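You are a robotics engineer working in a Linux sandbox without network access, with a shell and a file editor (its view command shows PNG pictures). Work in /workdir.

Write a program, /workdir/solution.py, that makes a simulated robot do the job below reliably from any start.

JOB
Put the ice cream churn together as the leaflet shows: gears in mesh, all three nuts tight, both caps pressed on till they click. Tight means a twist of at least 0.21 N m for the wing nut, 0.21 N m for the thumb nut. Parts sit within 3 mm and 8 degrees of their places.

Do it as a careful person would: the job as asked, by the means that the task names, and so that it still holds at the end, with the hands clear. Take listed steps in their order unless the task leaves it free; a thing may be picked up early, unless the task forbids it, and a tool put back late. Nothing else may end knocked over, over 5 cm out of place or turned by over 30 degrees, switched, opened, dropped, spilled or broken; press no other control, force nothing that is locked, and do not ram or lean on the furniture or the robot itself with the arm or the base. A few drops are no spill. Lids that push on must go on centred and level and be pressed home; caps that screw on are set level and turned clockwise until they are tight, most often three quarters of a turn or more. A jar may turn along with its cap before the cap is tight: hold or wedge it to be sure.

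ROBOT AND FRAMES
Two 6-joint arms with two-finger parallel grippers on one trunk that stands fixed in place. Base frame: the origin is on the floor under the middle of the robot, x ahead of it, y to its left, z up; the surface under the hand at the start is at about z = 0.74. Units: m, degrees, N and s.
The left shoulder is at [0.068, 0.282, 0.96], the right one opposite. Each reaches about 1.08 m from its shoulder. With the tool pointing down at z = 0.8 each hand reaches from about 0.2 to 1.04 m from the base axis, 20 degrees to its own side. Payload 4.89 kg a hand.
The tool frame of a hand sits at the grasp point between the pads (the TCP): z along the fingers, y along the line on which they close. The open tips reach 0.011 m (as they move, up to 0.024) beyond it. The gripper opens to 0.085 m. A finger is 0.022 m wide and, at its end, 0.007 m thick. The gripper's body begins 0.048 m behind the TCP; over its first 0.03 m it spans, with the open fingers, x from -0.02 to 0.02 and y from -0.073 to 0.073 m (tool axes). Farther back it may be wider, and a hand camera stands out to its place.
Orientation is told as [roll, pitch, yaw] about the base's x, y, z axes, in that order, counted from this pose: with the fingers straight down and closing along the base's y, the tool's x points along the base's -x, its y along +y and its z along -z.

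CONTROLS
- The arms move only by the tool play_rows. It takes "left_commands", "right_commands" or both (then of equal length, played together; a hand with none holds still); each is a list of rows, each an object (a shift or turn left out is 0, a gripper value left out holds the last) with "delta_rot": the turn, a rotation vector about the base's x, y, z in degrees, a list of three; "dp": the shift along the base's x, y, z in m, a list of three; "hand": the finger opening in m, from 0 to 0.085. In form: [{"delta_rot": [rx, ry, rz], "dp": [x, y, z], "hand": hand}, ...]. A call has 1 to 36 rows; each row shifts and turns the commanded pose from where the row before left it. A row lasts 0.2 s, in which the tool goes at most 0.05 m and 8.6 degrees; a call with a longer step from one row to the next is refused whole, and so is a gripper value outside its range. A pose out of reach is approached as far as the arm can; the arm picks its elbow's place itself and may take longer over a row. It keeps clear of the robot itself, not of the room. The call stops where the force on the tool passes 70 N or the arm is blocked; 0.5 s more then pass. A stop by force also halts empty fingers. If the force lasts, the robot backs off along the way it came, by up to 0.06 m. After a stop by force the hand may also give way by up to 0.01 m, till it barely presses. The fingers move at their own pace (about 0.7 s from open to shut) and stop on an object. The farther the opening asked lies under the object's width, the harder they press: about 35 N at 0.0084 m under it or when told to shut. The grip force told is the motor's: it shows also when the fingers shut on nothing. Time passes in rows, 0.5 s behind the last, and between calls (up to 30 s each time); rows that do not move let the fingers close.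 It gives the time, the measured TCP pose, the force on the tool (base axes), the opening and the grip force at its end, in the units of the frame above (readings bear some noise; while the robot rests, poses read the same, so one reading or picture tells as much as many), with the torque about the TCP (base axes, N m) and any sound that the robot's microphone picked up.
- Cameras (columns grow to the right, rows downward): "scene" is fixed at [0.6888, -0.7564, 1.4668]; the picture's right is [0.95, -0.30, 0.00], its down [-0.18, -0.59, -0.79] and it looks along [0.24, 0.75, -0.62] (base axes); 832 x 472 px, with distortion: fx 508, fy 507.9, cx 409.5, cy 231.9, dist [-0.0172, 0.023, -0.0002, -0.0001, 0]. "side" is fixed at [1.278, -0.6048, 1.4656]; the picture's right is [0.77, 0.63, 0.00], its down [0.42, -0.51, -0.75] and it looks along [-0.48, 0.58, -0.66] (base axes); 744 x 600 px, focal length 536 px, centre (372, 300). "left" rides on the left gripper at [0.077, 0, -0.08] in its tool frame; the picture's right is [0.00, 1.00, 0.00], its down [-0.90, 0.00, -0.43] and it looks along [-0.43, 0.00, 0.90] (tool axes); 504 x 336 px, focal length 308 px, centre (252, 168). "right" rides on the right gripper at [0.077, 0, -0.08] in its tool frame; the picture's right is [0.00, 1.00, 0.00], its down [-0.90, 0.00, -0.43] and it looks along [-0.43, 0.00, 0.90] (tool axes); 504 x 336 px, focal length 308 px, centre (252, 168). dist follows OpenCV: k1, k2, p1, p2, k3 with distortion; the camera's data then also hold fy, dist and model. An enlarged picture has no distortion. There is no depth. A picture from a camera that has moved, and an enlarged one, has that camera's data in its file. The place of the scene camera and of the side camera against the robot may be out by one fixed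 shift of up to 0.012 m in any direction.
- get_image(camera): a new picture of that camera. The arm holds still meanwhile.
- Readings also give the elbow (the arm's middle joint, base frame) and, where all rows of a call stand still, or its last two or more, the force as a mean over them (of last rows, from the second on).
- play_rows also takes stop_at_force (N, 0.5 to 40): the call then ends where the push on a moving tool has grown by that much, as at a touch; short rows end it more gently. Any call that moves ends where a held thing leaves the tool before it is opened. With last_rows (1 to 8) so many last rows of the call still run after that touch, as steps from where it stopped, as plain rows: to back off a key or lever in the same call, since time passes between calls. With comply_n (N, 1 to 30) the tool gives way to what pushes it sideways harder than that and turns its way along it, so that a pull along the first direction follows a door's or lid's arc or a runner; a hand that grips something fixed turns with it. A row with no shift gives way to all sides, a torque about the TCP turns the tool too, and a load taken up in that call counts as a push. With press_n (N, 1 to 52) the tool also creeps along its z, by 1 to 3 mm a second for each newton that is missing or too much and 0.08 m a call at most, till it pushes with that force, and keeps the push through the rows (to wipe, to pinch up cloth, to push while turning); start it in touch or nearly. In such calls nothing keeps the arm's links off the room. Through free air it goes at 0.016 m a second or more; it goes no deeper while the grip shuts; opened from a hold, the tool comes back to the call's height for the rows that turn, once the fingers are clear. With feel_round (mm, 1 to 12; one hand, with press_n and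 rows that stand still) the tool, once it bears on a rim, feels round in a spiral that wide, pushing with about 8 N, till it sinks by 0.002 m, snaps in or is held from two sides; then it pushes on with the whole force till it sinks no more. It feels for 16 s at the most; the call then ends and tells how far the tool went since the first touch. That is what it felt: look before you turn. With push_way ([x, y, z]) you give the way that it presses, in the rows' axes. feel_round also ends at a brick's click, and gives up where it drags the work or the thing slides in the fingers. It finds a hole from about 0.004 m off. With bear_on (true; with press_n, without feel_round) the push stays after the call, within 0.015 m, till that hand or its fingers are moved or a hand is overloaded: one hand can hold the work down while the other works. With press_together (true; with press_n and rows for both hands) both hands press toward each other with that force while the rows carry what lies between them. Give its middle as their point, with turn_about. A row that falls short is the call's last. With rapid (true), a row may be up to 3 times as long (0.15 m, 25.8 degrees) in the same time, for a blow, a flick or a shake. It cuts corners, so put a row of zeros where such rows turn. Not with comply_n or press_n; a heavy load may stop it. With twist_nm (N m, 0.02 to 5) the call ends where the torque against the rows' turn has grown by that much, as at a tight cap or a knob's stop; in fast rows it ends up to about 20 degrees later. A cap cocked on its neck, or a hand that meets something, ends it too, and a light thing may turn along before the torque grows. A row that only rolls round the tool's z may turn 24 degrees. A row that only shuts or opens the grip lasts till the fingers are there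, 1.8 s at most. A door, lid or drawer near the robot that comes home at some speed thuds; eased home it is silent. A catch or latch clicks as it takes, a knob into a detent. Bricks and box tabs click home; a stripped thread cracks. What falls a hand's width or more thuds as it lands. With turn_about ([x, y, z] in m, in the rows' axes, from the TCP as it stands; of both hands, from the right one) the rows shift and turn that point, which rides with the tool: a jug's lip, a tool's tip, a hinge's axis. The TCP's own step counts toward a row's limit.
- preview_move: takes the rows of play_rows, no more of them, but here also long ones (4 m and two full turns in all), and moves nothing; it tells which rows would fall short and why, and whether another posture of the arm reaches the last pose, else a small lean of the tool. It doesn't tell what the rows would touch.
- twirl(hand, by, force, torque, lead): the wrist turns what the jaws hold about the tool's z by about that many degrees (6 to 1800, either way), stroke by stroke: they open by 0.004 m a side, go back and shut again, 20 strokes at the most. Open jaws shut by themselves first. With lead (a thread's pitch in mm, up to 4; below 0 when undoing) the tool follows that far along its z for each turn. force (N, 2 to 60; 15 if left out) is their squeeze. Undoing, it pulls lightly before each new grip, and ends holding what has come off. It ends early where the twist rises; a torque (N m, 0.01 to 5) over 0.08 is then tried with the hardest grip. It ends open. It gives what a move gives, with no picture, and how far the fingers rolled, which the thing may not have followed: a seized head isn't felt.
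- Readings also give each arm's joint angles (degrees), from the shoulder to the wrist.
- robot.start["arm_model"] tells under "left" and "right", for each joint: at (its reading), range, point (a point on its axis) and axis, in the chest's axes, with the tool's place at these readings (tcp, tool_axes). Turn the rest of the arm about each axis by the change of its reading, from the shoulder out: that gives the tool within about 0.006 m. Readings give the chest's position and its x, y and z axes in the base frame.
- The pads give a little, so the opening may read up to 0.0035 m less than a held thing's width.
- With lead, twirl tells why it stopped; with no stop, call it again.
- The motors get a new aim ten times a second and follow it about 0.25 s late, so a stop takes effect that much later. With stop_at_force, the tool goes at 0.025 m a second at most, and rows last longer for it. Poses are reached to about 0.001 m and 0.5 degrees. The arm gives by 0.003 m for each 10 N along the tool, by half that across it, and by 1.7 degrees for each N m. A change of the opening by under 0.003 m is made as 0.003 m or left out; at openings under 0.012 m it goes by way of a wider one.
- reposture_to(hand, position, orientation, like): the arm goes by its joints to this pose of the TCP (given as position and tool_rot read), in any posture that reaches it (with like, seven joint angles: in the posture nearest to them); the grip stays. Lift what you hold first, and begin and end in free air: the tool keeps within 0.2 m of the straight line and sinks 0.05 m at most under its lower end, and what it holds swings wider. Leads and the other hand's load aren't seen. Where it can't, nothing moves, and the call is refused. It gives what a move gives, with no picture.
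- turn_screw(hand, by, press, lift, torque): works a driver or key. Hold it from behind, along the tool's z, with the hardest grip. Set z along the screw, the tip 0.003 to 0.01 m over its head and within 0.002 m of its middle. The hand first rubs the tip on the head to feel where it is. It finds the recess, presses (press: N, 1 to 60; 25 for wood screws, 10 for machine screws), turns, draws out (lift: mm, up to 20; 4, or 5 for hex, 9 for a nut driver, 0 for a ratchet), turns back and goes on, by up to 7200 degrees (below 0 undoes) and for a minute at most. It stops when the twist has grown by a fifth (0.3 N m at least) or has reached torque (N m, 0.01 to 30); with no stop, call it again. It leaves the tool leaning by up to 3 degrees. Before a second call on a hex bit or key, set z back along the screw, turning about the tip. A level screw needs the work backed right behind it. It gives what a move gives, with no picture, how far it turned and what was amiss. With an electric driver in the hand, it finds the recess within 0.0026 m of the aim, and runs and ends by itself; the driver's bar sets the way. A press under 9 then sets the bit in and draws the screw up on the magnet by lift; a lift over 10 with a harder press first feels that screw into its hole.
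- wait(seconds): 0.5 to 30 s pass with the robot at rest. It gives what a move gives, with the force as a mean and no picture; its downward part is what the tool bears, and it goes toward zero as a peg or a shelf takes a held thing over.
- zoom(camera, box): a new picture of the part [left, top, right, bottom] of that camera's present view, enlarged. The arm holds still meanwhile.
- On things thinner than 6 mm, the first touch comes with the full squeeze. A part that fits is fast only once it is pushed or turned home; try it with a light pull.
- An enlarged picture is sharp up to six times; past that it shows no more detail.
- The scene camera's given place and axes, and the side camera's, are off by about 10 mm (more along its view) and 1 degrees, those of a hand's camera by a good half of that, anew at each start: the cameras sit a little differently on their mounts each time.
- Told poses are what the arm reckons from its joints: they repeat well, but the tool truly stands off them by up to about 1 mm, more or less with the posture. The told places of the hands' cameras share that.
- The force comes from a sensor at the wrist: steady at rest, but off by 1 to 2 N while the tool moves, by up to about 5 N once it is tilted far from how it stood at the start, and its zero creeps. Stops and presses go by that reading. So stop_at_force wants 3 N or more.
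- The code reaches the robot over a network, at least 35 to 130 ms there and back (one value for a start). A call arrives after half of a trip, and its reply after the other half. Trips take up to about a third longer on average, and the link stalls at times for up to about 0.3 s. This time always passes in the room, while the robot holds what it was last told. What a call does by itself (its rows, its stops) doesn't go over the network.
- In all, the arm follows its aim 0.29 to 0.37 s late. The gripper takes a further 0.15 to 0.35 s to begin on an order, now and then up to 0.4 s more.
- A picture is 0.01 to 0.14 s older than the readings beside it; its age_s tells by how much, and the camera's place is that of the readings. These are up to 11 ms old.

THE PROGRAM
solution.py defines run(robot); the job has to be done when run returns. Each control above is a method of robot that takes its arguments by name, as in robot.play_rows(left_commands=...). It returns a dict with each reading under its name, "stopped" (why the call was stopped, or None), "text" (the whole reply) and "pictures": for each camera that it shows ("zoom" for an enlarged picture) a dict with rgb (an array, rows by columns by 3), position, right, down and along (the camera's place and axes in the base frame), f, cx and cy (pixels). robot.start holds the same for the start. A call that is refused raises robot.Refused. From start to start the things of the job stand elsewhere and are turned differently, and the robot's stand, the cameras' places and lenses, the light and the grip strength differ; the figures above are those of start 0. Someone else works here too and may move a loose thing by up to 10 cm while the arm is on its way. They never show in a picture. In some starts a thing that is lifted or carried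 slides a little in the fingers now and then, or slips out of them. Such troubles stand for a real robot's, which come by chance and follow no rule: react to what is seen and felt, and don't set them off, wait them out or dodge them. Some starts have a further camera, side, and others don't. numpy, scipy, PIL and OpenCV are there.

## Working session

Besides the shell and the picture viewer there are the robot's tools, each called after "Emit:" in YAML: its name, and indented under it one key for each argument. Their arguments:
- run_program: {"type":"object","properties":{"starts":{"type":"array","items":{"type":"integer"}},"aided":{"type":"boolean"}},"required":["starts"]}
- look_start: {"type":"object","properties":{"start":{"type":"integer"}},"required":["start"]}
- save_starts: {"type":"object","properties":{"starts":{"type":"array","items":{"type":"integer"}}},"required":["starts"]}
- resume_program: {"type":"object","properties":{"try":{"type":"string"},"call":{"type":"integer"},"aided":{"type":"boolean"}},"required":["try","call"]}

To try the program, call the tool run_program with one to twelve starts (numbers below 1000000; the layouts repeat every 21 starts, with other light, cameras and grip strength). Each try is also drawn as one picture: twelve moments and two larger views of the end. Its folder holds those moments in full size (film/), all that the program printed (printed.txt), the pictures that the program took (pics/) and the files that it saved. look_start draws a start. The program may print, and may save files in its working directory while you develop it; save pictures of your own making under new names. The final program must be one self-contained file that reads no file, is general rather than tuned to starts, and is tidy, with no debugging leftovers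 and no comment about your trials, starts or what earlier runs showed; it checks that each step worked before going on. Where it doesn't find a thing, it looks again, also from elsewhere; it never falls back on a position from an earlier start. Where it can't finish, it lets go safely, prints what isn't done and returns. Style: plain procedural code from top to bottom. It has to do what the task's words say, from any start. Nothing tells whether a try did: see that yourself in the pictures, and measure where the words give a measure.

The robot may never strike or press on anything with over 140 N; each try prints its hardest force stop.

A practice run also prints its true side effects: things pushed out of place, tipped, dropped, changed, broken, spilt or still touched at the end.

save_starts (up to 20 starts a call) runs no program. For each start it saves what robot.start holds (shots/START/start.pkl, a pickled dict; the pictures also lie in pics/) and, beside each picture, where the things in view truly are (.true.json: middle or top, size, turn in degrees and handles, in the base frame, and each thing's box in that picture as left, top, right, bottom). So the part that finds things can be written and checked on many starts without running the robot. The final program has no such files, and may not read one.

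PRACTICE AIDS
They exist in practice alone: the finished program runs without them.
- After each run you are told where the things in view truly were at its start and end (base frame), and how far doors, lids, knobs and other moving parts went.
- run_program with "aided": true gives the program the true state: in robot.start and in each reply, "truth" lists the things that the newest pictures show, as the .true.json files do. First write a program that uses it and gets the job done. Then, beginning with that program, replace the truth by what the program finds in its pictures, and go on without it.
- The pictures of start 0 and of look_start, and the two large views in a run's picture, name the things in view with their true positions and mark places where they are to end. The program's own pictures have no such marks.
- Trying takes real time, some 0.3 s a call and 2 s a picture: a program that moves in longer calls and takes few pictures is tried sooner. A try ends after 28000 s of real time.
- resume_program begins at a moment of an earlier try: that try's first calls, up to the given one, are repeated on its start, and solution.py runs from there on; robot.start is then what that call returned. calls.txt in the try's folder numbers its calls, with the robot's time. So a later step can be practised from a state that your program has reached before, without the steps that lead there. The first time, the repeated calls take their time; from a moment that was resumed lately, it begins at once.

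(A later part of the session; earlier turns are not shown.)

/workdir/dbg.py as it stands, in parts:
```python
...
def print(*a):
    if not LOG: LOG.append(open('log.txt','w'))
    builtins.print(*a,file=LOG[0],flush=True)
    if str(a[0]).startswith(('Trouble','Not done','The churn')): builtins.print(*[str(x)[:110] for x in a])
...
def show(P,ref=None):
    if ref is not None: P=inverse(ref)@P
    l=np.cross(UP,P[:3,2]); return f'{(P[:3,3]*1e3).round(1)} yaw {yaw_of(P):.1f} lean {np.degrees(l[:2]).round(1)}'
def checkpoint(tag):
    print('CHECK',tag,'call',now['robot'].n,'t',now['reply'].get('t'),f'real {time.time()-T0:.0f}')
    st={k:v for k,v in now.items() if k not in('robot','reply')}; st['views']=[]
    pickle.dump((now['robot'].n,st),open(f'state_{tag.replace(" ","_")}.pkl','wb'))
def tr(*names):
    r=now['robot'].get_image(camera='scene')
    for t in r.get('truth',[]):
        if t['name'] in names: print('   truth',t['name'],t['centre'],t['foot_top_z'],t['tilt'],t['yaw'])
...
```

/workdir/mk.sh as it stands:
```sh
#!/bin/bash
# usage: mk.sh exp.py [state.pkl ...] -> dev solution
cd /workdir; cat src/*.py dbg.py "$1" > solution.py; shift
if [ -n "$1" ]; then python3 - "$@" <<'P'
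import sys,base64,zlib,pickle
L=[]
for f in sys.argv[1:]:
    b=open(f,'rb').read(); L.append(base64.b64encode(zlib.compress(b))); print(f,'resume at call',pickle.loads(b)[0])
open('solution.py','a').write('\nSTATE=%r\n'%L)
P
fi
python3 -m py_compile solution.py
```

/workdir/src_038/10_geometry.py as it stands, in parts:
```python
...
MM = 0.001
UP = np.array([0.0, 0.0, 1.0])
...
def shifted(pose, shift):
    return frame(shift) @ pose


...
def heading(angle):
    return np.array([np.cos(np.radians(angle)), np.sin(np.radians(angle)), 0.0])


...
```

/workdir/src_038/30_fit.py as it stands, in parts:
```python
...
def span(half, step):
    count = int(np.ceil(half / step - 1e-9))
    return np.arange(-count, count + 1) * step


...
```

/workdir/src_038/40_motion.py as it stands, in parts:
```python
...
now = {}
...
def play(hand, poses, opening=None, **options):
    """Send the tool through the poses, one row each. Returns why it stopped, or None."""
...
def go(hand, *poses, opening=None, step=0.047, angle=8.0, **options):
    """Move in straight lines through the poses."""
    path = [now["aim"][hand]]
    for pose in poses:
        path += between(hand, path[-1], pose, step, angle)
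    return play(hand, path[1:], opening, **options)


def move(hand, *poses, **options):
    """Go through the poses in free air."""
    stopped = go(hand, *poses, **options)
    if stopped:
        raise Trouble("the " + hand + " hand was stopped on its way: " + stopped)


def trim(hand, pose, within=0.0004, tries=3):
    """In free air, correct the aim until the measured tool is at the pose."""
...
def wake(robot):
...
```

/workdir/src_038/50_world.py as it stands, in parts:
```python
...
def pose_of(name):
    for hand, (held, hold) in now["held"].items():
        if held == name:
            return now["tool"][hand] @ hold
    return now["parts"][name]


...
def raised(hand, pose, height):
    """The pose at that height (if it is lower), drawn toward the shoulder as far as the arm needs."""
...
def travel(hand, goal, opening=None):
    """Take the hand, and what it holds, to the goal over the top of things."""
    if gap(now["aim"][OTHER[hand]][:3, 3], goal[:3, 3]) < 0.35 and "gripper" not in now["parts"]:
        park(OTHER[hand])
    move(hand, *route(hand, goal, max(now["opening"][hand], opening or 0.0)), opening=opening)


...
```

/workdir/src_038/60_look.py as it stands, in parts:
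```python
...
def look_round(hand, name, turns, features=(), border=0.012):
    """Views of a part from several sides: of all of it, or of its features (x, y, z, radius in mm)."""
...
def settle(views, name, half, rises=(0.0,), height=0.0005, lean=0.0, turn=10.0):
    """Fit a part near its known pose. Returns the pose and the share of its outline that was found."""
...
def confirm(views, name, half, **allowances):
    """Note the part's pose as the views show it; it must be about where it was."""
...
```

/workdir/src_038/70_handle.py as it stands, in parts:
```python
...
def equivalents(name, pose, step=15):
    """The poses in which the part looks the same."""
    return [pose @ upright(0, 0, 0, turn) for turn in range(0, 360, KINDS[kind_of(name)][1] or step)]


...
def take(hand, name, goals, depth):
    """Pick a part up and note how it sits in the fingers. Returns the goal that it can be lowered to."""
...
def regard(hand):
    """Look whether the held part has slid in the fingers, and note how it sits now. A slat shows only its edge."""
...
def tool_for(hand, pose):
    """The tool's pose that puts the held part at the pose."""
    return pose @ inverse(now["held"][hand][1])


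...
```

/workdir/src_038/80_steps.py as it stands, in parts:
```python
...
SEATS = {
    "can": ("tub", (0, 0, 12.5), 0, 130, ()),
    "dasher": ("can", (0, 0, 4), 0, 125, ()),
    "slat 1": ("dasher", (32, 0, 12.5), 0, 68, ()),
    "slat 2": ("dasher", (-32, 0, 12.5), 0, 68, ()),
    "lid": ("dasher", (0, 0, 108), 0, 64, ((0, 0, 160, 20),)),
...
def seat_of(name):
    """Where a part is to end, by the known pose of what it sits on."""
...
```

```bash
cd /workdir; cat dev.py see.py; sed -n 1,200p src/30_fit.py
```

```text
import glob,pickle,sys,time
for _f in sorted(glob.glob('src/*.py')):
    try: exec(open(_f).read())
    except FileNotFoundError: pass
np.set_printoptions(suppress=True,linewidth=160,precision=3)
def toolpose(d):
    T=np.eye(4); T[:3,:3]=Rotation.from_euler('xyz',d['rot'],degrees=True).as_matrix()@np.diag([-1.,1,-1]); T[:3,3]=d['pos']; return T
def draw(view,items,sc=1,camera=None):
    im=cv2.resize(view['rgb'][:,:,::-1].copy(),None,fx=sc,fy=sc,interpolation=cv2.INTER_CUBIC)
    for shape,pose in items:
        _,px,n,sh=visible_edges(view,shape,pose,camera)
        for p in px[sh]:
            cv2.circle(im,tuple((((p+.5)*sc-.5)*16).astype(int)),14,(255,0,255),-1,cv2.LINE_AA,4)
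    return im
def sheet(ims,cols,name='v/a.png'):
    h=max(i.shape[0] for i in ims); w=max(i.shape[1] for i in ims); rows=(len(ims)+cols-1)//cols
    M=np.zeros((rows*h,cols*w,3),np.uint8)
    for k,i in enumerate(ims):
        r,c=divmod(k,cols); M[r*h:r*h+i.shape[0],c*w:c*w+i.shape[1]]=i
    cv2.imwrite(name,M)

now['shoulder']={'left':np.array([.06,.42,.96]),'right':np.array([.06,-.42,.96])}
def thaw(d):
    v=dict(d); v['image']=cv2.GaussianBlur(np.log(v['rgb'].astype(np.float32)+40),(0,0),0.8)
    v['size']=v['rgb'].shape[1::-1]
    if 'fingers' not in v: v['fingers']=finger_mask(v,v['tool'],v['opening'])
    return v
def raw(f):
    out=[]; h=open(f,'rb')
    while True:
        try: d=pickle.load(h)
        except EOFError: return out
        out+=d if isinstance(d,list) else [d]
def load(f,tag=''): return [thaw(d) for d in raw(f) if d['tag'].startswith(tag)]
def measure(fn,dims,V,pose,loose=1.0,fixed=(),spreads=(7,5,4,3,2,1.5,1.2,1.2),pl=(.002,.002,.0003,1e-6,1e-6,2)):
    names=[k for k in dims if k not in fixed]; n=len(names)
    L=np.array([loose]*n+list(pl)+[.0002]*(2*len(V)))
    def lay(y):
        d=dict(dims); d.update({k:dims[k]+y[i] for i,k in enumerate(names)})
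        sh=fn(**d); P=nudged(pose,y[n:n+6])
        return d,sh,[shifted(P,[y[n+6+2*i],y[n+7+2*i],0]) for i in range(len(V))],P
    y=np.zeros(len(L))
    for sp in spreads:
        d,sh,Ps,_=lay(y); A=[]
        for v,P in zip(V,Ps):
            pts,px,nr,shown=visible_edges(v,sh,P); o,st=nearest_edges(v,px,nr,sp); A.append((shown,nr,px+o[:,None]*nr,st))
        def mis(y):
            d,sh,Ps,_=lay(y); out=[]
            for v,P,(shown,nr,px,st) in zip(V,Ps,A):
                pts,_=outline(sh,apply(inverse(P),v['camera'][:3,3])); out.append(((project(v,apply(P,pts))-px)*nr).sum(1)[shown])
            return np.concatenate(out)
        st=np.concatenate([a[3][a[0]] for a in A]); e=mis(y); J=np.column_stack([(mis(y+s*1e-3)-e)*1e3 for s in np.diag(L)])
        tr=st**2/(st**2+.03**2); s=np.zeros(len(L))
        for _ in range(5):
            w=tr/(1+((e+J@s)/(.5*sp))**2)/4
            s=-np.linalg.solve((J.T*w)@J+np.eye(len(L)),(J.T*w)@e+y/L)
        y=y+s*L
    d,sh,Ps,P=lay(y)
    print({k:round(float(v),2) for k,v in d.items()},'pose',(P[:3,3]*1e3).round(1),round(yaw_of(P),1),'sup',round(float(np.mean(tr*(abs(e+J@s)<1.2))),2))
    return d,sh,Ps,P
TN={'churn tub':'tub','cream can':'can','scraper slat':'slat','can lid':'lid','gear frame':'frame','crank arm':'crank','crank grip':'grip'}
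def true_parts(things):
    out=[]
    for t in things:
        k=TN.get(t['name'],t['name']); c=np.array(t['centre']); P=upright(c[0],c[1],t['foot_top_z'][0],t['yaw'])
        if k=='crank': P=P@frame((-.0305,0,0))
        out.append((k,P))
        if k=='dasher' and c[2]<0.842 and c[1]>0.2: out.append(('stand',P@frame((0,-.029,-.015))))
    return out
# see.py run [tagprefix] [cols] [scale] [index slice]
from dev import *
run=sorted(glob.glob(f'runs/{sys.argv[1]}') or glob.glob(f'runs/{sys.argv[1]}*'))[-1]; D=load(run+'/views.pkl'); pre=tuple(sys.argv[2].split(',')) if len(sys.argv)>2 else ('',)
D=[d for d in D if d['tag'].startswith(pre)]
if len(sys.argv)>5: D=eval('D['+sys.argv[5]+']') if ':' in sys.argv[5] else [D[int(i)] for i in sys.argv[5].split(',')]
ims=[]; sc=float(sys.argv[4]) if len(sys.argv)>4 else 1
for d in D:
    it=[(shape_of(d['name'],d['pose']),d['pose'])] if 'pose' in d else []
    if it: d['screens']=[(shape_of(n,p),p) for n,p in d['parts'].items() if n!=d['name']]
    im=draw(d,it,sc); cv2.putText(im,f"{d['call']} {d['tag']}",(3,12),0,.45,(0,255,255)); ims.append(im)
sheet(ims,int(sys.argv[3]) if len(sys.argv)>3 else 3)


# ---------------------------------------------------------------- fitting shapes to pictures

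CAMERA_SWAY = 0.00025


def project(view, points, camera=None):
    local = apply(inverse(view["camera"] if camera is None else camera), points)
    return view["centre"] + view["f"] * local[..., :2] / np.maximum(local[..., 2:], 1e-3)


def inside(view, pixels):
    margin = view.get("margin", 3)
    width, height = view["size"]
    return ((pixels[..., 0] >= margin) & (pixels[..., 0] < width - 1 - margin)
            & (pixels[..., 1] >= margin) & (pixels[..., 1] < height - 1 - margin))


def sample(image, pixels):
    pixels = pixels.astype(np.float32)
    return cv2.remap(image, pixels[..., 0], pixels[..., 1], cv2.INTER_LINEAR, borderMode=cv2.BORDER_REPLICATE)


def lens_of(taken):
    return {"f": taken["f"], "centre": np.array([taken["cx"], taken["cy"]]) - 0.5, "size": taken["rgb"].shape[1::-1]}


def finger_mask(view, tool, opening):
    """The pixels that the camera's own gripper covers."""
    mask = np.zeros(view["size"][::-1], np.uint8)
    for item in gripper_shape(opening)[4:]:
        corners = corners_of(item, 0.7 * MM)
        corners[:, 2] = np.maximum(corners[:, 2], -0.085)
        pixels = np.clip(project(view, apply(tool, corners)), -2e4, 2e4).astype(np.int32)
        cv2.fillConvexPoly(mask, cv2.convexHull(pixels), 1)
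    return mask > 0


def make_view(taken, tool, opening, correction):
    """A picture ready for fitting. The camera's place comes from the tool's reading, its axes from the picture."""
    told = tool @ MOUNT
    told[:3, :3] = Rotation.from_matrix(np.column_stack([taken[k] for k in ("right", "down", "along")])).as_matrix()
    image = cv2.GaussianBlur(np.log(taken["rgb"].astype(np.float32) + 40.0), (0, 0), 0.8)
    view = dict(lens_of(taken), told=told, camera=told @ correction, rgb=taken["rgb"], image=image, screens=[], tool=tool, opening=opening)
    view["fingers"] = finger_mask(view, tool, opening)
    return view


def visible_edges(view, shape, pose, camera=None):
    """The shape's outline points that the view shows: points (shape's frame), pixels, normals, mask."""
    camera = view["camera"] if camera is None else camera
    eye = apply(inverse(pose), camera[:3, 3])
    points, tangents = outline(shape, eye)
    pixels = project(view, apply(pose, points), camera)
    along = project(view, apply(pose, points + tangents * 1e-4), camera) - pixels
    normals = along[:, ::-1] * (1, -1) / (np.linalg.norm(along, axis=1, keepdims=True) + 1e-12)
    shown = inside(view, pixels) & ~hidden(shape, points, eye)
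    if "margin" not in view:
        shown[shown] = ~view["fingers"][tuple(pixels[shown, ::-1].astype(int).T)]
    for other, place in view["screens"]:
        into = inverse(place)
        shown &= ~hidden(other, apply(into @ pose, points), apply(into, camera[:3, 3]))
    return points, pixels, normals, shown


def nearest_edges(view, pixels, normals, spread):
    """For each point the offset (pixels, along its normal) and strength of the best edge close by."""
    steps = np.arange(-np.ceil(2.5 * spread) - 1, np.ceil(2.5 * spread) + 1.25, 0.5)
    across = pixels[:, None] + steps[None, :, None] * normals[:, None]
    tangents = normals[:, None, ::-1] * (1, -1)
    profile = sum(sample(view["image"], across + k * tangents) for k in (-1.5, 0, 1.5)) / 3
    slope = np.linalg.norm(profile[:, 2:] - profile[:, :-2], axis=2)
    before, here, after = slope[:, :-2], slope[:, 1:-1], slope[:, 2:]
    merit = np.sqrt(here) * np.exp(-0.5 * (steps[2:-2] / spread) ** 2) * (here >= before) * (here > after)
    best = (np.arange(len(pixels)), merit.argmax(1))
    bend = np.minimum(before[best] - 2 * here[best] + after[best], -1e-6)
    offset = steps[2:-2][best[1]] + 0.5 * np.clip(0.5 * (before[best] - after[best]) / bend, -1, 1)
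    return offset, here[best] * (merit[best] > 0)


def adjust(layout, loose, spreads=(4, 3, 2, 1.5, 1.2, 1.2)):
    """Find the values for which layout(values), a list of (view, shape, pose, camera), matches the pictures.

    loose gives how far from zero each value may be expected to lie. Returns the values and
    the share of the outline that found an edge."""
    loose = np.array(loose, float)
    values, support = np.zeros(len(loose)), 0.0
    for spread in spreads:
        aims = []
        for view, shape, pose, camera in layout(values):
            points, pixels, normals, shown = visible_edges(view, shape, pose, camera)
            offset, strength = nearest_edges(view, pixels, normals, spread)
            aims.append((points[shown], normals[shown], (pixels + offset[:, None] * normals)[shown], strength[shown]))
        strength = np.concatenate([aim[3] for aim in aims])
        if len(strength) < 12:
            return values, 0.0

        def misfit(trial):
            return np.concatenate([((project(view, apply(pose, points), camera) - pixels) * normals).sum(1)
                                   for (view, _, pose, camera), (points, normals, pixels, _) in zip(layout(trial), aims)])

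        error = misfit(values)
        slopes = np.column_stack([(misfit(values + step * 1e-3) - error) * 1e3 for step in np.diag(loose)])
        trust, step = strength ** 2 / (strength ** 2 + 0.03 ** 2), np.zeros(len(loose))
        for _ in range(5):
            weight = trust / (1 + ((error + slopes @ step) / (0.5 * spread)) ** 2) / 4
            step = -np.linalg.solve((slopes.T * weight) @ slopes + np.eye(len(loose)),
                                    (slopes.T * weight) @ error + values / loose)
        values = values + step * loose
        support = float(np.mean(trust * (np.abs(error + slopes @ step) < 1.2)))
    return values, support


def edge_maps(view, reach):
    """How clearly (0 to 255) an edge with each of eight normals passes within reach (pixels) of each pixel."""
    maps = view.setdefault("maps", {})
    if reach not in maps:
        across, down = (cv2.Sobel(view["image"], cv2.CV_32F, *order, scale=0.125) for order in ((1, 0), (0, 1)))
        angles = np.arange(8, dtype=np.float32) * np.float32(np.pi / 8)
        slopes = [np.linalg.norm(across * np.cos(a) + down * np.sin(a), axis=2) for a in angles]
        layers = []
        for i in range(8):
            pure = np.maximum(slopes[i] - 1.5 * slopes[(i + 4) % 8], 0)
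            clear = pure ** 2 / (pure ** 2 + 0.03 ** 2)
            if reach > 1:
                clear = cv2.dilate(clear, np.ones((2 * (reach // 2) + 1,) * 2, np.uint8))
            layers.append(cv2.GaussianBlur(clear, (0, 0), 0.5 * reach))
        maps[reach] = np.rint(255 * np.stack(layers)).astype(np.uint8)
    return maps[reach]


def shifted_pixels(view, points, shifts):
    """The whole pixels of the points under each shift, and which of them are in the picture and free of the fingers."""
    into = inverse(view["camera"])
    local = apply(into, points).astype(np.float32)[None] + (shifts @ into[:3, :3].T).astype(np.float32)[:, None]
    pixels = np.rint(view["centre"] + view["f"] * local[..., :2] / np.maximum(local[..., 2:], 1e-3)).astype(np.int32)
    within = inside(view, pixels)
    pixels *= within[..., None]
    return pixels, within & ~view["fingers"][pixels[..., 1], pixels[..., 0]]


def scan(view, shape, pose, shifts, reach):
    """For each shift of the pose, the sum of edge evidence along the outline and the number of points in view."""
    total, count = np.zeros(len(shifts)), np.zeros(len(shifts))
    tiles = np.unique(np.rint(shifts[:, :2] / 0.08) @ (1, 1000), return_inverse=True)[1]
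    for tile in range(tiles.max() + 1):
        cells = tiles == tile
        middle = shifts[cells].mean(0)
        trial = shifted(pose, middle)
        if len(shifts) > cells.sum() and not inside(dict(view, margin=-120), project(view, trial[:3, 3])):
            continue
        points, _, normals, shown = visible_edges(dict(view, margin=-60), shape, trial)
        pixels, within = shifted_pixels(view, apply(trial, points[shown]), shifts[cells] - middle)
        layer = np.rint(np.arctan2(normals[shown, 1], normals[shown, 0]) * 8 / np.pi).astype(int) % 8
        total[cells] = (edge_maps(view, reach)[layer, pixels[..., 1], pixels[..., 0]] * within).sum(1) / 255
        count[cells] = within.sum(1)
    return total, count


def span(half, step):
    count = int(np.ceil(half / step - 1e-9))
    return np.arange(-count, count + 1) * step


def search(views, shape, pose, half, yaw_half=0.0, rises=(0.0,), reach=3):
    """The level shift (and yaw, and rise) of the pose at which the shape lies best on the pictures' edges."""
    pixel = min(np.linalg.norm(view["camera"][:3, 3] - pose[:3, 3]) / view["f"] for view in views)
    step = max(reach * pixel, half / 20)
    reach = int(round(step / pixel))
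    extent = extent_of(shape, pose)
    shifts = np.stack(np.meshgrid(span(half, step), span(half, step), rises), -1).reshape(-1, 3)
    best = (-1.0, pose)
    for yaw in span(yaw_half, min(np.degrees(1.2 * step / extent), 6.0)):
        trial = turned(pose, (0, 0, yaw))
        total, count = np.sum([scan(view, shape, trial, shifts, reach) for view in views], 0)
        score = total / np.maximum(count, 0.8 * count.max() + 1)
        if score.max() > best[0]:
            best = (float(score.max()), shifted(trial, shifts[score.argmax()]))
    return best[1], best[0]


def nudged(pose, values, about=None):
    """The pose moved by [x, y, z, and a rotation vector in degrees], in base axes."""
    return shifted(turned(pose, values[3:6], about), values[:3])


def refine(views, shape, pose, loose, spreads=(6, 4, 3, 2, 1.5, 1.2, 1.2)):
    """The pose settled on the pictures' edges; loose holds the six allowances of nudged().

    Each camera may stand a little off its told place."""
    free = np.eye(6)[np.array(loose) > 0]

    def layout(values):
        trial = nudged(pose, values[:len(free)] @ free)
        sways = values[len(free):].reshape(-1, 2)
        return [(view, shape, trial, view["camera"] @ frame((*sway, 0))) for view, sway in zip(views, sways)]

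    values, support = adjust(layout, [*(free @ loose), *[CAMERA_SWAY] * 2 * len(views)], spreads)
    return nudged(pose, values[:len(free)] @ free), support
```

```bash
cd /workdir; sed -n 100,125p runs/038_start8/log.txt | cut -c1-150; cat > e.py <<'E'
def mean_ft(h):
    play(h,[now['aim'][h]]*3); return now['force'][h].copy(),now['torque'][h].copy()
def run(robot):
    wake(robot); h='left'
    V=look_round(h,'can',(-100,0,100)); settle(V,'can',0.003,lean=1.0)
    V=look_round(h,'dasher',(-100,0,100)); settle(V,'dasher',0.003,lean=1.0,turn=5)
    base,_,rests,depth,features=SEATS['lid']
    confirm(look_round(h,base,(-100,0,100),features),base,0.004,rises=span(0.0015,0.0015),height=0.001,turn=0)
    seat=seat_of('lid'); now['seat']=seat[:3,3]
    goal=take(h,'lid',equivalents('lid',seat),depth*MM); now['goal']=goal
    travel(h,tool_for(h,shifted(goal,0.068*UP))); regard(h)
    checkpoint('over')
    ab=tool_for(h,shifted(goal,0.068*UP)); trim(h,ab)
    go(h,tool_for(h,shifted(goal,0.009*UP)),stop_at_force=4); trim(h,tool_for(h,shifted(goal,0.009*UP)))
    checkpoint('near')
    F0,T0=mean_ft(h); print('free',F0,T0,show(pose_of('lid'),goal))
    for d in [(0,0),(1,0),(2,0),(3,0),(2,0),(1,0),(0,0),(-1,0),(-2,0),(-3,0),(-1,0),(0,0),(0,1),(0,2),(0,3),(0,1),(0,-1),(0,-2),(0,-3),(0,0)]:
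        p=tool_for(h,shifted(goal,np.array([*d,9])*MM)); move(h,p); trim(h,p,0.0003)
        F,T=mean_ft(h); print('side',d,((pose_of('lid')-goal)[:3,3]*1e3).round(1),(F-F0).round(1),(T-T0).round(2))
    for d in [(0,0),(0.6,0),(-0.6,0),(0,0.6),(0,-0.6),(0,0)]:
        p=tool_for(h,shifted(goal,np.array([*d,9])*MM)); move(h,p); trim(h,p,0.0003)
        move(h,shifted(p,-0.0055*UP),step=0.002)
        F,T=mean_ft(h); print('down',d,((pose_of('lid')-goal)[:3,3]*1e3).round(1),(F-F0).round(1),(T-T0).round(2))
        move(h,p)
E
./mk.sh e.py runs/038_start8/state_slat_2.pkl
```

```text
  #274 play_ {'stop_at_force': 4} l 510.5 [0.7204, 0.0079, 0.9042] [-0.2, -0.1, -16.3] F [-0.4, -0.6, -0.9] T [0.11, -0.17, -0.03] op 0.028 45.4 the f
  #278 play_ {'stop_at_force': 4} l 514.8 [0.7204, 0.0077, 0.9045] [0.2, -0.2, -15.8] F [-0.2, -1.0, -0.1] T [0.13, -0.06, -0.01] op 0.028 45.3 the fo
  #282 play_ {'stop_at_force': 4} l 519.2 [0.7213, 0.0075, 0.9044] [-0.1, 0.4, -15.8] F [-0.1, 0.4, 0.3] T [-0.01, 0.03, -0.05] op 0.028 44.7 the forc
  #286 play_ {'stop_at_force': 4} l 523.5 [0.721, 0.0088, 0.9044] [0.3, -0.1, -15.8] F [-0.6, -0.4, -1.6] T [0.05, -0.1, -0.03] op 0.028 44.6 the forc
  #288 play_ {'stop_at_force': 4} l 525.9 [0.7195, 0.0075, 0.9047] [0.2, -0.2, -15.8] F [0.4, -0.3, -0.7] T [0.01, -0.05, -0.01] op 0.028 44.7 the for
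  #292 play_ {'stop_at_force': 4} l 530.2 [0.7212, 0.0073, 0.9046] [0.1, -0.2, -15.8] F [0.0, -0.4, -0.5] T [0.02, -0.04, -0.01] op 0.028 45.0 the for
  #296 play_ {'stop_at_force': 4} l 534.7 [0.7202, 0.0091, 0.9044] [0.3, -0.3, -15.8] F [-0.3, -0.8, 0.0] T [0.12, -0.18, -0.04] op 0.028 44.8 the for
  #299 play_ {'stop_at_force': 4} l 538.1 [0.7203, 0.0056, 0.9046] [0.2, -0.2, -15.8] F [-0.5, -0.3, -0.1] T [0.07, -0.11, -0.01] op 0.028 44.4 the fo
  #303 play_ {'stop_at_force': 4} l 542.5 [0.722, 0.0081, 0.9039] [0.3, -0.1, -15.8] F [-1.0, -0.2, -0.1] T [0.06, -0.09, 0.0] op 0.028 45.4 the force
  #307 play_ {'stop_at_force': 4} l 546.9 [0.7197, 0.008, 0.904] [0.4, 0.1, -15.6] F [-0.7, -0.3, -1.1] T [0.04, -0.14, -0.03] op 0.028 45.2 the force
  #309 play_ {'stop_at_force': 4} l 549.2 [0.7212, 0.0062, 0.9057] [0.2, 0.1, -15.6] F [-0.2, -0.2, -1.8] T [0.07, -0.06, -0.04] op 0.028 44.6 the for
  #311 play_ {'stop_at_force': 4} l 551.7 [0.7205, 0.0091, 0.9039] [0.3, 0.0, -15.6] F [-0.3, -1.3, 0.5] T [0.14, -0.14, -0.05] op 0.028 45.1 the forc
  #315 play_ {'stop_at_force': 4} l 556.0 [0.7195, 0.0073, 0.9044] [0.1, -0.2, -15.9] F [-1.3, 0.2, 0.2] T [0.03, -0.14, -0.02] op 0.028 44.7 the forc
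  #319 play_ {'stop_at_force': 4} l 560.5 [0.7231, 0.0069, 0.9042] [0.2, 0.3, -15.9] F [-0.1, 0.3, 0.3] T [-0.07, -0.03, -0.02] op 0.028 44.6 the forc
  #323 play_ {'stop_at_force': 4} l 564.9 [0.7194, 0.0092, 0.9038] [0.3, -0.1, -15.9] F [-0.5, -0.2, 0.2] T [0.02, -0.19, -0.03] op 0.028 45.1 the for
  #327 play_ {'stop_at_force': 4} l 569.4 [0.7204, 0.0064, 0.9041] [0.2, -0.1, -15.9] F [-0.9, -0.4, -1.6] T [0.09, -0.16, -0.02] op 0.028 44.9 the fo
  #329 play_ {'stop_at_force': 4} l 571.8 [0.7217, 0.0091, 0.904] [0.3, -0.1, -15.9] F [-1.3, -0.5, 0.6] T [0.18, -0.12, -0.01] op 0.028 45.0 the forc
  #331 play_ {'stop_at_force': 4} l 574.2 [0.7192, 0.0078, 0.9036] [0.1, -0.1, -15.9] F [-0.3, 0.0, 0.0] T [-0.03, -0.12, 0.0] op 0.028 45.0 the force
  #335 play_ {'stop_at_force': 4} l 578.6 [0.7218, 0.0063, 0.904] [0.2, -0.1, -15.9] F [-0.6, 0.4, -0.3] T [-0.02, -0.23, -0.02] op 0.028 44.8 the for
  #337 play_ {'stop_at_force': 4} l 581.0 [0.7207, 0.0096, 0.9039] [0.3, -0.2, -15.9] F [-1.1, -0.1, 0.4] T [0.04, -0.19, 0.01] op 0.028 44.8 the forc
  pecked lid [-0.3  1.9  4.2] yaw -0.1 lean [ 0.1 -0.2] calls 67
  #345 settle3 lid 0.85 [720.7   8.5 867.8] yaw -15.9 lean [2.5 1.1] moved [-0.   0.5  2.7] 0.0
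Trouble: the lid does not sit in its place
  spot tub 2 0.72 [721, 9, 90]
  spot frame 2 0.89 [661, -376, 90]
  spot crank 2 0.88 [862, -202, -108]
runs/038_start8/state_slat_2.pkl resume at call 248
```

Emit:
resume_program:
  try: "038_start8"
  call: 248
  aided: true

```text
start 8: the program ran to its end; ended at 666 s after 166 calls; force stops 0; side effects: churn lid is still touched; picture: runs/039_start8/film.png
truly, at the start (base frame, m): churn tub middle [0.915, 0.022, 0.826], turned -81.0 degrees; cream can middle [0.925, 0.237, 0.799], turned -99.0 degrees; dasher middle [0.932, 0.392, 0.84], turned -81.0 degrees; scraper slat middle [0.868, 0.408, 0.793], turned -81.0 degrees; scraper slat middle [0.876, 0.358, 0.793], turned -81.0 degrees; can lid middle [0.767, 0.25, 0.752], turned -89.0 degrees; gear frame middle [0.694, -0.034, 0.761], turned -86.0 degrees; large gear middle [0.947, -0.196, 0.749], turned -87.0 degrees; small gear middle [0.971, -0.277, 0.768], turned -64.0 degrees; crank arm middle [0.852, -0.23, 0.768], turned -108.0 degrees; crank grip middle [0.962, -0.372, 0.758], turned -109.0 degrees; wing nut middle [0.758, 0.363, 0.75], turned -110.0 degrees; wing nut middle [0.716, 0.356, 0.75], turned -110.0 degrees; shaft cap middle [0.725, -0.201, 0.747], turned -93.0 degrees; thumb nut middle [0.767, -0.178, 0.748], turned -82.0 degrees; grip cap middle [0.829, -0.31, 0.747], turned -122.0 degrees
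truly, at the end (base frame, m): churn tub middle [0.721, 0.009, 0.826], turned -90.0 degrees; cream can middle [0.722, 0.009, 0.811], turned -129.0 degrees; dasher middle [0.721, 0.008, 0.843], turned -90.0 degrees; scraper slat middle [0.722, 0.04, 0.816], turned -90.0 degrees; scraper slat middle [0.721, -0.024, 0.815], turned -90.0 degrees; can lid middle [0.72, 0.007, 0.886], turned -104.0 degrees; gear frame middle [0.662, -0.376, 0.761], turned 90.0 degrees; large gear middle [0.947, -0.196, 0.749], turned -87.0 degrees; small gear middle [0.971, -0.277, 0.768], turned -64.0 degrees; crank arm middle [0.852, -0.23, 0.768], turned -108.0 degrees; crank grip middle [0.962, -0.372, 0.758], turned -109.0 degrees; wing nut middle [0.758, 0.363, 0.75], turned -110.0 degrees; wing nut middle [0.716, 0.356, 0.75], turned -110.0 degrees; shaft cap middle [0.725, -0.201, 0.747], turned -93.0 degrees; thumb nut middle [0.767, -0.178, 0.748], turned -82.0 degrees; grip cap middle [0.829, -0.31, 0.747], turned -122.0 degrees
```

```bash
cd /workdir; cut -c1-170 runs/039_start8/log.txt
```

```text
  #254 settle3 can 0.85 [720.4   8.4 752.3] yaw -30.2 lean [-0.   0.1] moved [-0.1  0.2  0.1] -0.0
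  #260 settle3 dasher 0.85 [720.6   7.8 757.1] yaw -90.8 lean [-0.  0.] moved [ 0.  -0.  -0.2] 0.0
  #266 settle3 dasher 0.77 [720.7   8.  757.4] yaw -90.8 lean [0. 0.] moved [0.1 0.1 0.1] 0.0
  #270 settle2 lid 0.81 [767.  250.8 740.4] yaw 0.0 lean [0. 0.] moved [-0.2  0.5  0.1] 0.0
  #272 settle1 lid 0.88 [767.2 251.1 740.4] yaw 0.0 lean [0. 0.] moved [0.1 0.3 0. ] 0.0
  #277 slide lid 0.69 [0.08 0.02 0.21] [ 0.01 -0.57  0.  ] op 0.028
   TRUTH take lid off [-0.1 -0.5 -0.3] tilt 0 yaw -89.0 est [767.1 251.5 740.4] yaw -0.0 lean [ 0. -0.]
  #278 took lid left tilt 0 roll -3 op 0.028 N 44.7
  #280 slide lid 0.77 [ 0.28  0.02 -0.05] [ 0.02 -0.26  0.  ] op 0.028
   TRUTH regard lid off [-0.1  0.1 -0.9] tilt 0 yaw -104.0 est [720.1   8.  933. ] yaw -15.7 lean [0.3 0. ]
CHECK over call 280 t 518.9 real 335
CHECK near call 284 t 525.2 real 341
free [-0.7  0.4  0.1] [-0.03 -0.13 -0.01] [-0.5 -0.2  9.7] yaw 0.1 lean [-0.2  0.1]
side (0, 0) [0.8 0.6 9.1] [ 0.2 -0.5 -1.6] [0.06 0.04 0.01]
side (1, 0) [ 1.2 -0.6  9.5] [ 0.4 -0.6 -1.6] [ 0.09  0.09 -0.03]
side (2, 0) [ 2.1 -0.4  8.8] [-0.1 -0.7 -1.7] [ 0.09  0.   -0.02]
side (3, 0) [ 2.6 -0.   8.6] [ 0.5 -0.8 -1.2] [ 0.11  0.1  -0.02]
side (2, 0) [ 2.  -1.   8.6] [ 0.3 -0.4 -1.3] [ 0.07  0.07 -0.03]
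side (1, 0) [1.2 0.4 9. ] [ 0.4 -0.5 -1.7] [ 0.04  0.07 -0.01]
side (0, 0) [-0.3 -0.3  9.6] [-0.1 -1.5 -1.8] [ 0.2   0.   -0.04]
side (-1, 0) [-1.2  0.2  9.2] [-0.1 -0.7 -1.6] [ 0.1  -0.02 -0.03]
side (-2, 0) [-1.5 -0.8  9. ] [-0.4 -0.2 -1.7] [ 0.04 -0.05 -0.03]
side (-3, 0) [-3.   0.1  8.3] [ 0.2 -0.9 -1.8] [0.12 0.01 0.01]
side (-1, 0) [-1.   0.   8.6] [-0.2 -0.4 -1.8] [ 0.07 -0.03 -0.01]
side (0, 0) [-0.5  0.3  8.8] [ 0.3 -0.5 -1.7] [ 0.06  0.07 -0.01]
side (0, 1) [-0.2  1.1  8.4] [-0.5 -0.7 -1.2] [ 0.07 -0.05 -0.01]
side (0, 2) [0.2 1.7 9.2] [-0.1 -1.2 -2.2] [ 0.14 -0.01 -0.01]
side (0, 3) [-0.2  3.   9.1] [ 0.1 -0.6 -1.9] [ 0.04  0.01 -0.02]
side (0, 1) [0.  0.8 8.8] [ 0.3 -0.2 -2. ] [ 0.02  0.05 -0.02]
side (0, -1) [ 0.3 -1.5  8.9] [ 0.2 -0.5 -1.4] [ 0.08  0.02 -0.01]
side (0, -2) [ 0.5 -1.   9.1] [ 0.1 -0.6 -1.8] [ 0.07  0.   -0.01]
side (0, -3) [ 0.5 -2.7  8.6] [ 0.1 -0.4 -1.8] [ 0.08  0.01 -0.02]
side (0, 0) [-0.4 -0.3  9.2] [ 0.8 -0.7 -0.9] [ 0.12  0.09 -0.02]
down (0, 0) [0.  0.7 3.9] [-0.1 -0.9 -0.2] [ 0.14  0.03 -0.03]
down (0.6, 0) [0.6 0.7 3.8] [ 0.1 -2.  -3.4] [ 0.24  0.08 -0.02]
down (-0.6, 0) [-1.1 -0.4  5.1] [-0.9  0.1  3.9] [-0.02  0.01 -0.02]
down (0, 0.6) [-0.3  0.5  5.2] [-0.5  0.   2.3] [ 0.03 -0.04 -0.02]
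down (0, -0.6) [ 0.2 -1.   5.2] [-0.6 -0.2  3.5] [ 0.11  0.14 -0.01]
down (0, 0) [-0.3 -0.5  5.1] [-0.1  0.3  2.6] [-0.05  0.02 -0.01]
```

```bash
cd /workdir; cat > e.py <<'E'
def run(robot):
    wake(robot); h='left'; goal=now['goal']
    for k,d in enumerate([(-1,-1),(1.5,-1),(-1.5,2),(2,2),(0,-2),(-2,0),(-1,-1),(1.5,-1),(-1.5,2),(2,2),(0,-2),(-2,0)]):
        p=tool_for(h,shifted(goal,np.array([*d,9])*MM)); move(h,raised(h,now['aim'][h],p[2,3]),p); trim(h,p,0.0005)
        go(h,shifted(p,-0.014*UP),stop_at_force=4); print('touch',d,show(pose_of('lid'),goal))
        t=now['reply']['t']
        if k<6: play(h,[now['aim'][h]]*2,press_n=8,feel_round=3)
        else:
            a=now['aim'][h]; P=[shifted(a,min(0.0025,0.0006+i*0.00007)*heading(i*40)) for i in range(35)]
            play(h,P,press_n=5)
        print('  after',round(now['reply']['t']-t,1),show(pose_of('lid'),goal)); tr('cream can','dasher','can lid','churn tub')
E
./mk.sh e.py runs/039_start8/state_near.pkl
```

```text
runs/039_start8/state_near.pkl resume at call 284
```

Emit:
resume_program:
  try: "039_start8"
  call: 284
  aided: true

```text
start 8: the program ran to its end; ended at 737 s after 75 calls; force stops 0; side effects: churn lid is still touched; picture: runs/040_start8/film.png
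truly, at the start (base frame, m): churn tub middle [0.915, 0.022, 0.826], turned -81.0 degrees; cream can middle [0.925, 0.237, 0.799], turned -99.0 degrees; dasher middle [0.932, 0.392, 0.84], turned -81.0 degrees; scraper slat middle [0.868, 0.408, 0.793], turned -81.0 degrees; scraper slat middle [0.876, 0.358, 0.793], turned -81.0 degrees; can lid middle [0.767, 0.25, 0.752], turned -89.0 degrees; gear frame middle [0.694, -0.034, 0.761], turned -86.0 degrees; large gear middle [0.947, -0.196, 0.749], turned -87.0 degrees; small gear middle [0.971, -0.277, 0.768], turned -64.0 degrees; crank arm middle [0.852, -0.23, 0.768], turned -108.0 degrees; crank grip middle [0.962, -0.372, 0.758], turned -109.0 degrees; wing nut middle [0.758, 0.363, 0.75], turned -110.0 degrees; wing nut middle [0.716, 0.356, 0.75], turned -110.0 degrees; shaft cap middle [0.725, -0.201, 0.747], turned -93.0 degrees; thumb nut middle [0.767, -0.178, 0.748], turned -82.0 degrees; grip cap middle [0.829, -0.31, 0.747], turned -122.0 degrees
truly, at the end (base frame, m): churn tub middle [0.721, 0.009, 0.826], turned -90.0 degrees; cream can middle [0.72, 0.007, 0.812], turned -120.0 degrees; dasher middle [0.719, 0.007, 0.843], turned -82.0 degrees; scraper slat middle [0.715, 0.038, 0.816], turned -82.0 degrees; scraper slat middle [0.723, -0.025, 0.815], turned -82.0 degrees; can lid middle [0.719, 0.006, 0.877], turned -96.0 degrees; gear frame middle [0.662, -0.376, 0.761], turned 90.0 degrees; large gear middle [0.947, -0.196, 0.749], turned -87.0 degrees; small gear middle [0.971, -0.277, 0.768], turned -64.0 degrees; crank arm middle [0.852, -0.23, 0.768], turned -108.0 degrees; crank grip middle [0.962, -0.372, 0.758], turned -109.0 degrees; wing nut middle [0.758, 0.363, 0.75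], turned -110.0 degrees; wing nut middle [0.716, 0.356, 0.75], turned -110.0 degrees; shaft cap middle [0.725, -0.201, 0.747], turned -93.0 degrees; thumb nut middle [0.767, -0.178, 0.748], turned -82.0 degrees; grip cap middle [0.829, -0.31, 0.747], turned -122.0 degrees
```

```bash
cd /workdir; cut -c1-330 runs/040_start8/log.txt | grep -v 'stop_at_force\|truth churn\|truth dasher'
```

```text
touch (-1, -1) [-0.8 -1.3  4.9] yaw 0.1 lean [-0.2  0.1]
  #289 NEWS play_rows ['the left tool went since the first touch: [-0.0033, 0.0037, -0.0049]']
  #289 play_ {'press_n': 8, 'feel_round': 3} l 546.7 [0.7163, 0.0102, 0.9004] [-0.1, -0.4, -15.1] F [4.3, -2.5, 7.8] T [-0.05, -0.24, 0.07] op 0.028 44.3 
  after 17.3 [-4.7  1.2  0.1] yaw 0.6 lean [-0.3 -0.3]
   truth cream can [0.719, 0.009, 0.812] [0.752, 0.873] 2 -127.0
   truth can lid [0.717, 0.01, 0.877] [0.864, 0.891] 2 -103.0
touch (1.5, -1) [0.9 0.2 3.4] yaw 0.3 lean [ 0.3 -0.1]
  #296 NEWS play_rows ['the left tool went since the first touch: [-0.0004, 0.0004, -0.0006]']
  #296 play_ {'press_n': 8, 'feel_round': 3} l 570.2 [0.7215, 0.0081, 0.8983] [0.3, -0.6, -17.5] F [0.7, 2.2, 4.4] T [0.06, -0.14, 0.14] op 0.0277 44.9 
  after 17.8 [ 1.   0.8 -2. ] yaw -1.8 lean [ 0.1 -0.5]
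   truth cream can [0.722, 0.008, 0.811] [0.752, 0.87] 0 -127.0
   truth can lid [0.722, 0.008, 0.876] [0.864, 0.888] 0 -102.0
touch (-1.5, 2) [-2.   1.3 -1.6] yaw -0.1 lean [-0.2 -0. ]
  #303 NEWS play_rows ['the left tool went since the first touch: [0.0016, 0.0006, -0.0006]']
  #303 play_ {'press_n': 8, 'feel_round': 3} l 593.4 [0.7205, 0.0102, 0.8981] [0.1, 0.1, -15.3] F [1.4, 0.5, 2.4] T [0.12, -0.02, -0.18] op 0.0277 45.5 
  after 17.4 [-0.9  2.4 -2.2] yaw 0.4 lean [-0.1  0.2]
   truth cream can [0.721, 0.01, 0.811] [0.752, 0.87] 0 -123.0
   truth can lid [0.721, 0.01, 0.876] [0.864, 0.888] 0 -99.0
touch (2, 2) [ 1.2  1.9 -2.3] yaw 0.1 lean [-0.1  0.5]
  #309 NEWS play_rows ['the left tool went since the first touch: [0.0001, 0.0016, 0.0]']
  #309 play_ {'press_n': 8, 'feel_round': 3} l 615.5 [0.7227, 0.0108, 0.8981] [-0.2, 0.1, -12.1] F [-2.4, -3.2, 4.9] T [0.02, 0.05, -0.01] op 0.0277 44.1 
  after 17.3 [ 1.   3.4 -2.2] yaw 3.6 lean [-0.4  0.2]
   truth cream can [0.722, 0.01, 0.811] [0.752, 0.871] 0 -117.0
   truth can lid [0.722, 0.011, 0.876] [0.864, 0.889] 0 -94.0
touch (0, -2) [ 0.1 -0.7 -2.1] yaw -0.2 lean [ 0.5 -0. ]
  #314 NEWS play_rows ['the left tool went since the first touch: [-0.0012, -0.0004, -0.0001]']
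  #314 play_ {'press_n': 8, 'feel_round': 3} l 636.8 [0.7196, 0.0065, 0.898] [0.3, -0.4, -14.7] F [2.4, 3.8, 3.6] T [0.23, -0.21, -0.11] op 0.0277 44.6 
  after 17.4 [-0.5 -1.3 -2.3] yaw 1.0 lean [ 0.1 -0.3]
   truth cream can [0.72, 0.008, 0.812] [0.752, 0.871] 1 -119.0
   truth can lid [0.72, 0.007, 0.876] [0.864, 0.889] 1 -96.0
touch (-2, 0) [-1.6 -0.  -2. ] yaw 0.2 lean [-0.1 -0.1]
  #321 NEWS play_rows ['the left tool went since the first touch: [0.001, 0.0007, -0.001]']
  #321 play_ {'press_n': 8, 'feel_round': 3} l 659.9 [0.7198, 0.0091, 0.8976] [0.0, 0.0, -14.0] F [0.1, -0.5, 1.9] T [-0.16, -0.08, -0.01] op 0.0277 44.7 
  after 17.4 [-1.3  1.1 -2.7] yaw 1.7 lean [-0.2  0.1]
   truth cream can [0.72, 0.009, 0.811] [0.752, 0.87] 0 -118.0
   truth can lid [0.72, 0.009, 0.876] [0.864, 0.888] 0 -94.0
touch (-1, -1) [-1.4 -0.9 -2.6] yaw -0.1 lean [0.3 0.1]
  #328 play_ {'press_n': 5} l 673.5 [0.719, 0.0063, 0.8981] [0.8, 0.0, -15.5] F [0.4, 2.8, 1.9] T [0.19, 0.03, -0.07] op 0.0277 44.8 
  after 7.8 [-1.3 -1.3 -2.1] yaw 0.2 lean [0.6 0.1]
   truth cream can [0.72, 0.007, 0.812] [0.752, 0.871] 1 -119.0
   truth can lid [0.719, 0.006, 0.876] [0.864, 0.889] 1 -96.0
touch (1.5, -1) [ 1.9 -0.3 -2.5] yaw 0.1 lean [0.1 0.3]
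  #335 play_ {'press_n': 5} l 687.1 [0.7221, 0.005, 0.8982] [0.6, 0.5, -15.8] F [-3.7, 3.4, 3.0] T [0.28, 0.05, -0.11] op 0.0277 44.6 
  after 7.8 [ 1.8 -1.8 -2. ] yaw -0.1 lean [0.4 0.6]
   truth cream can [0.722, 0.007, 0.812] [0.752, 0.872] 1 -119.0
   truth can lid [0.722, 0.005, 0.877] [0.863, 0.89] 1 -96.0
touch (-1.5, 2) [-1.3  1.  -2.6] yaw 0.1 lean [-0.1 -0. ]
  #340 play_ {'press_n': 5} l 698.8 [0.7193, 0.0069, 0.8978] [0.4, 0.2, -15.7] F [-0.2, 1.6, -1.1] T [0.17, 0.0, -0.06] op 0.0277 44.5 
  after 7.7 [-1.3 -0.9 -2.5] yaw 0.0 lean [0.2 0.3]
   truth cream can [0.72, 0.008, 0.811] [0.752, 0.871] 0 -119.0
   truth can lid [0.719, 0.007, 0.876] [0.864, 0.889] 0 -96.0
touch (2, 2) [ 0.6  1.7 -2.6] yaw 0.1 lean [-0.2  0.2]
  #347 play_ {'press_n': 5} l 712.5 [0.7225, 0.0074, 0.8977] [0.3, 0.2, -15.7] F [-3.6, 0.7, 2.5] T [0.05, -0.09, -0.04] op 0.0277 44.8 
  after 7.8 [ 1.7  0.4 -2.6] yaw 0.0 lean [0.1 0.3]
   truth cream can [0.722, 0.008, 0.811] [0.752, 0.871] 0 -119.0
   truth can lid [0.723, 0.008, 0.876] [0.864, 0.889] 0 -96.0
touch (0, -2) [ 0.4 -1.1 -2.4] yaw 0.1 lean [0.3 0.1]
  #352 play_ {'press_n': 5} l 724.2 [0.7204, 0.0056, 0.8982] [0.8, 0.1, -15.8] F [-1.4, 4.4, 2.0] T [0.34, -0.02, -0.09] op 0.0277 45.3 
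  after 7.8 [ 0.2 -1.6 -2. ] yaw -0.1 lean [0.6 0.2]
   truth cream can [0.72, 0.007, 0.812] [0.752, 0.872] 1 -119.0
   truth can lid [0.721, 0.006, 0.877] [0.864, 0.889] 1 -96.0
touch (-2, 0) [-0.7 -0.5 -2.4] yaw 0.0 lean [ 0.  -0.2]
  #358 play_ {'press_n': 5} l 736.8 [0.719, 0.006, 0.898] [0.8, 0.0, -16.1] F [0.0, 2.7, 0.8] T [0.15, -0.05, -0.09] op 0.0277 44.4 
  after 7.8 [-1.2 -1.6 -2.2] yaw -0.4 lean [0.6 0.1]
   truth cream can [0.72, 0.007, 0.812] [0.752, 0.871] 1 -120.0
   truth can lid [0.719, 0.006, 0.877] [0.864, 0.889] 1 -96.0
```

```bash
cd /workdir; cat > e.py <<'E'
def run(robot):
    wake(robot); h='left'; goal=now['goal']
    for k,d in enumerate([(-1,-1),(1.5,-0.5),(-1,2),(2,2),(0,-1),(-1,0),(0,0),(1,-1),(-1.5,0),(0.5,2.5)]):
        p=tool_for(h,shifted(goal,np.array([*d,9])*MM)); move(h,raised(h,now['aim'][h],p[2,3]),p); trim(h,p,0.0005)
        go(h,shifted(p,-0.014*UP),stop_at_force=4); print('touch',d,show(pose_of('lid'),goal))
        for j in range(3):
            if pose_of('lid')[2,3]<goal[2,3]+0.001: break
            a=now['aim'][h]; P=[shifted(a,0.0018*np.sin(np.pi*i/36)**0.7*heading(i*50)) for i in range(1,36)]+[a]
            play(h,P,press_n=4)
            print('  after',show(pose_of('lid'),goal))
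        tr('cream can','dasher','can lid','churn tub')
        move(h,shifted(now['aim'][h],0.03*UP),step=0.005); play(h,[now['aim'][h]]*3); print('lifted',now['force'][h]); tr('cream can'); regard(h)
E
./mk.sh e.py runs/039_start8/state_near.pkl
```

```text
runs/039_start8/state_near.pkl resume at call 284
```

Emit:
resume_program:
  try: "039_start8"
  call: 284
  aided: true

```text
start 8: the program ran to its end; ended at 676 s after 91 calls; force stops 0; side effects: churn lid is still touched; picture: runs/041_start8/film.png
truly, at the start (base frame, m): churn tub middle [0.915, 0.022, 0.826], turned -81.0 degrees; cream can middle [0.925, 0.237, 0.799], turned -99.0 degrees; dasher middle [0.932, 0.392, 0.84], turned -81.0 degrees; scraper slat middle [0.868, 0.408, 0.793], turned -81.0 degrees; scraper slat middle [0.876, 0.358, 0.793], turned -81.0 degrees; can lid middle [0.767, 0.25, 0.752], turned -89.0 degrees; gear frame middle [0.694, -0.034, 0.761], turned -86.0 degrees; large gear middle [0.947, -0.196, 0.749], turned -87.0 degrees; small gear middle [0.971, -0.277, 0.768], turned -64.0 degrees; crank arm middle [0.852, -0.23, 0.768], turned -108.0 degrees; crank grip middle [0.962, -0.372, 0.758], turned -109.0 degrees; wing nut middle [0.758, 0.363, 0.75], turned -110.0 degrees; wing nut middle [0.716, 0.356, 0.75], turned -110.0 degrees; shaft cap middle [0.725, -0.201, 0.747], turned -93.0 degrees; thumb nut middle [0.767, -0.178, 0.748], turned -82.0 degrees; grip cap middle [0.829, -0.31, 0.747], turned -122.0 degrees
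truly, at the end (base frame, m): churn tub middle [0.721, 0.009, 0.826], turned -90.0 degrees; cream can middle [0.722, 0.011, 0.841], turned -130.0 degrees; dasher middle [0.722, 0.01, 0.872], turned -92.0 degrees; scraper slat middle [0.723, 0.042, 0.845], turned -92.0 degrees; scraper slat middle [0.721, -0.022, 0.845], turned -92.0 degrees; can lid middle [0.722, 0.01, 0.906], turned -104.0 degrees; gear frame middle [0.662, -0.376, 0.761], turned 90.0 degrees; large gear middle [0.947, -0.196, 0.749], turned -87.0 degrees; small gear middle [0.971, -0.277, 0.768], turned -64.0 degrees; crank arm middle [0.852, -0.23, 0.768], turned -108.0 degrees; crank grip middle [0.962, -0.372, 0.758], turned -109.0 degrees; wing nut middle [0.758, 0.363, 0.75], turned -110.0 degrees; wing nut middle [0.716, 0.356, 0.75], turned -110.0 degrees; shaft cap middle [0.725, -0.201, 0.747], turned -93.0 degrees; thumb nut middle [0.767, -0.178, 0.748], turned -82.0 degrees; grip cap middle [0.829, -0.31, 0.747], turned -122.0 degrees
```

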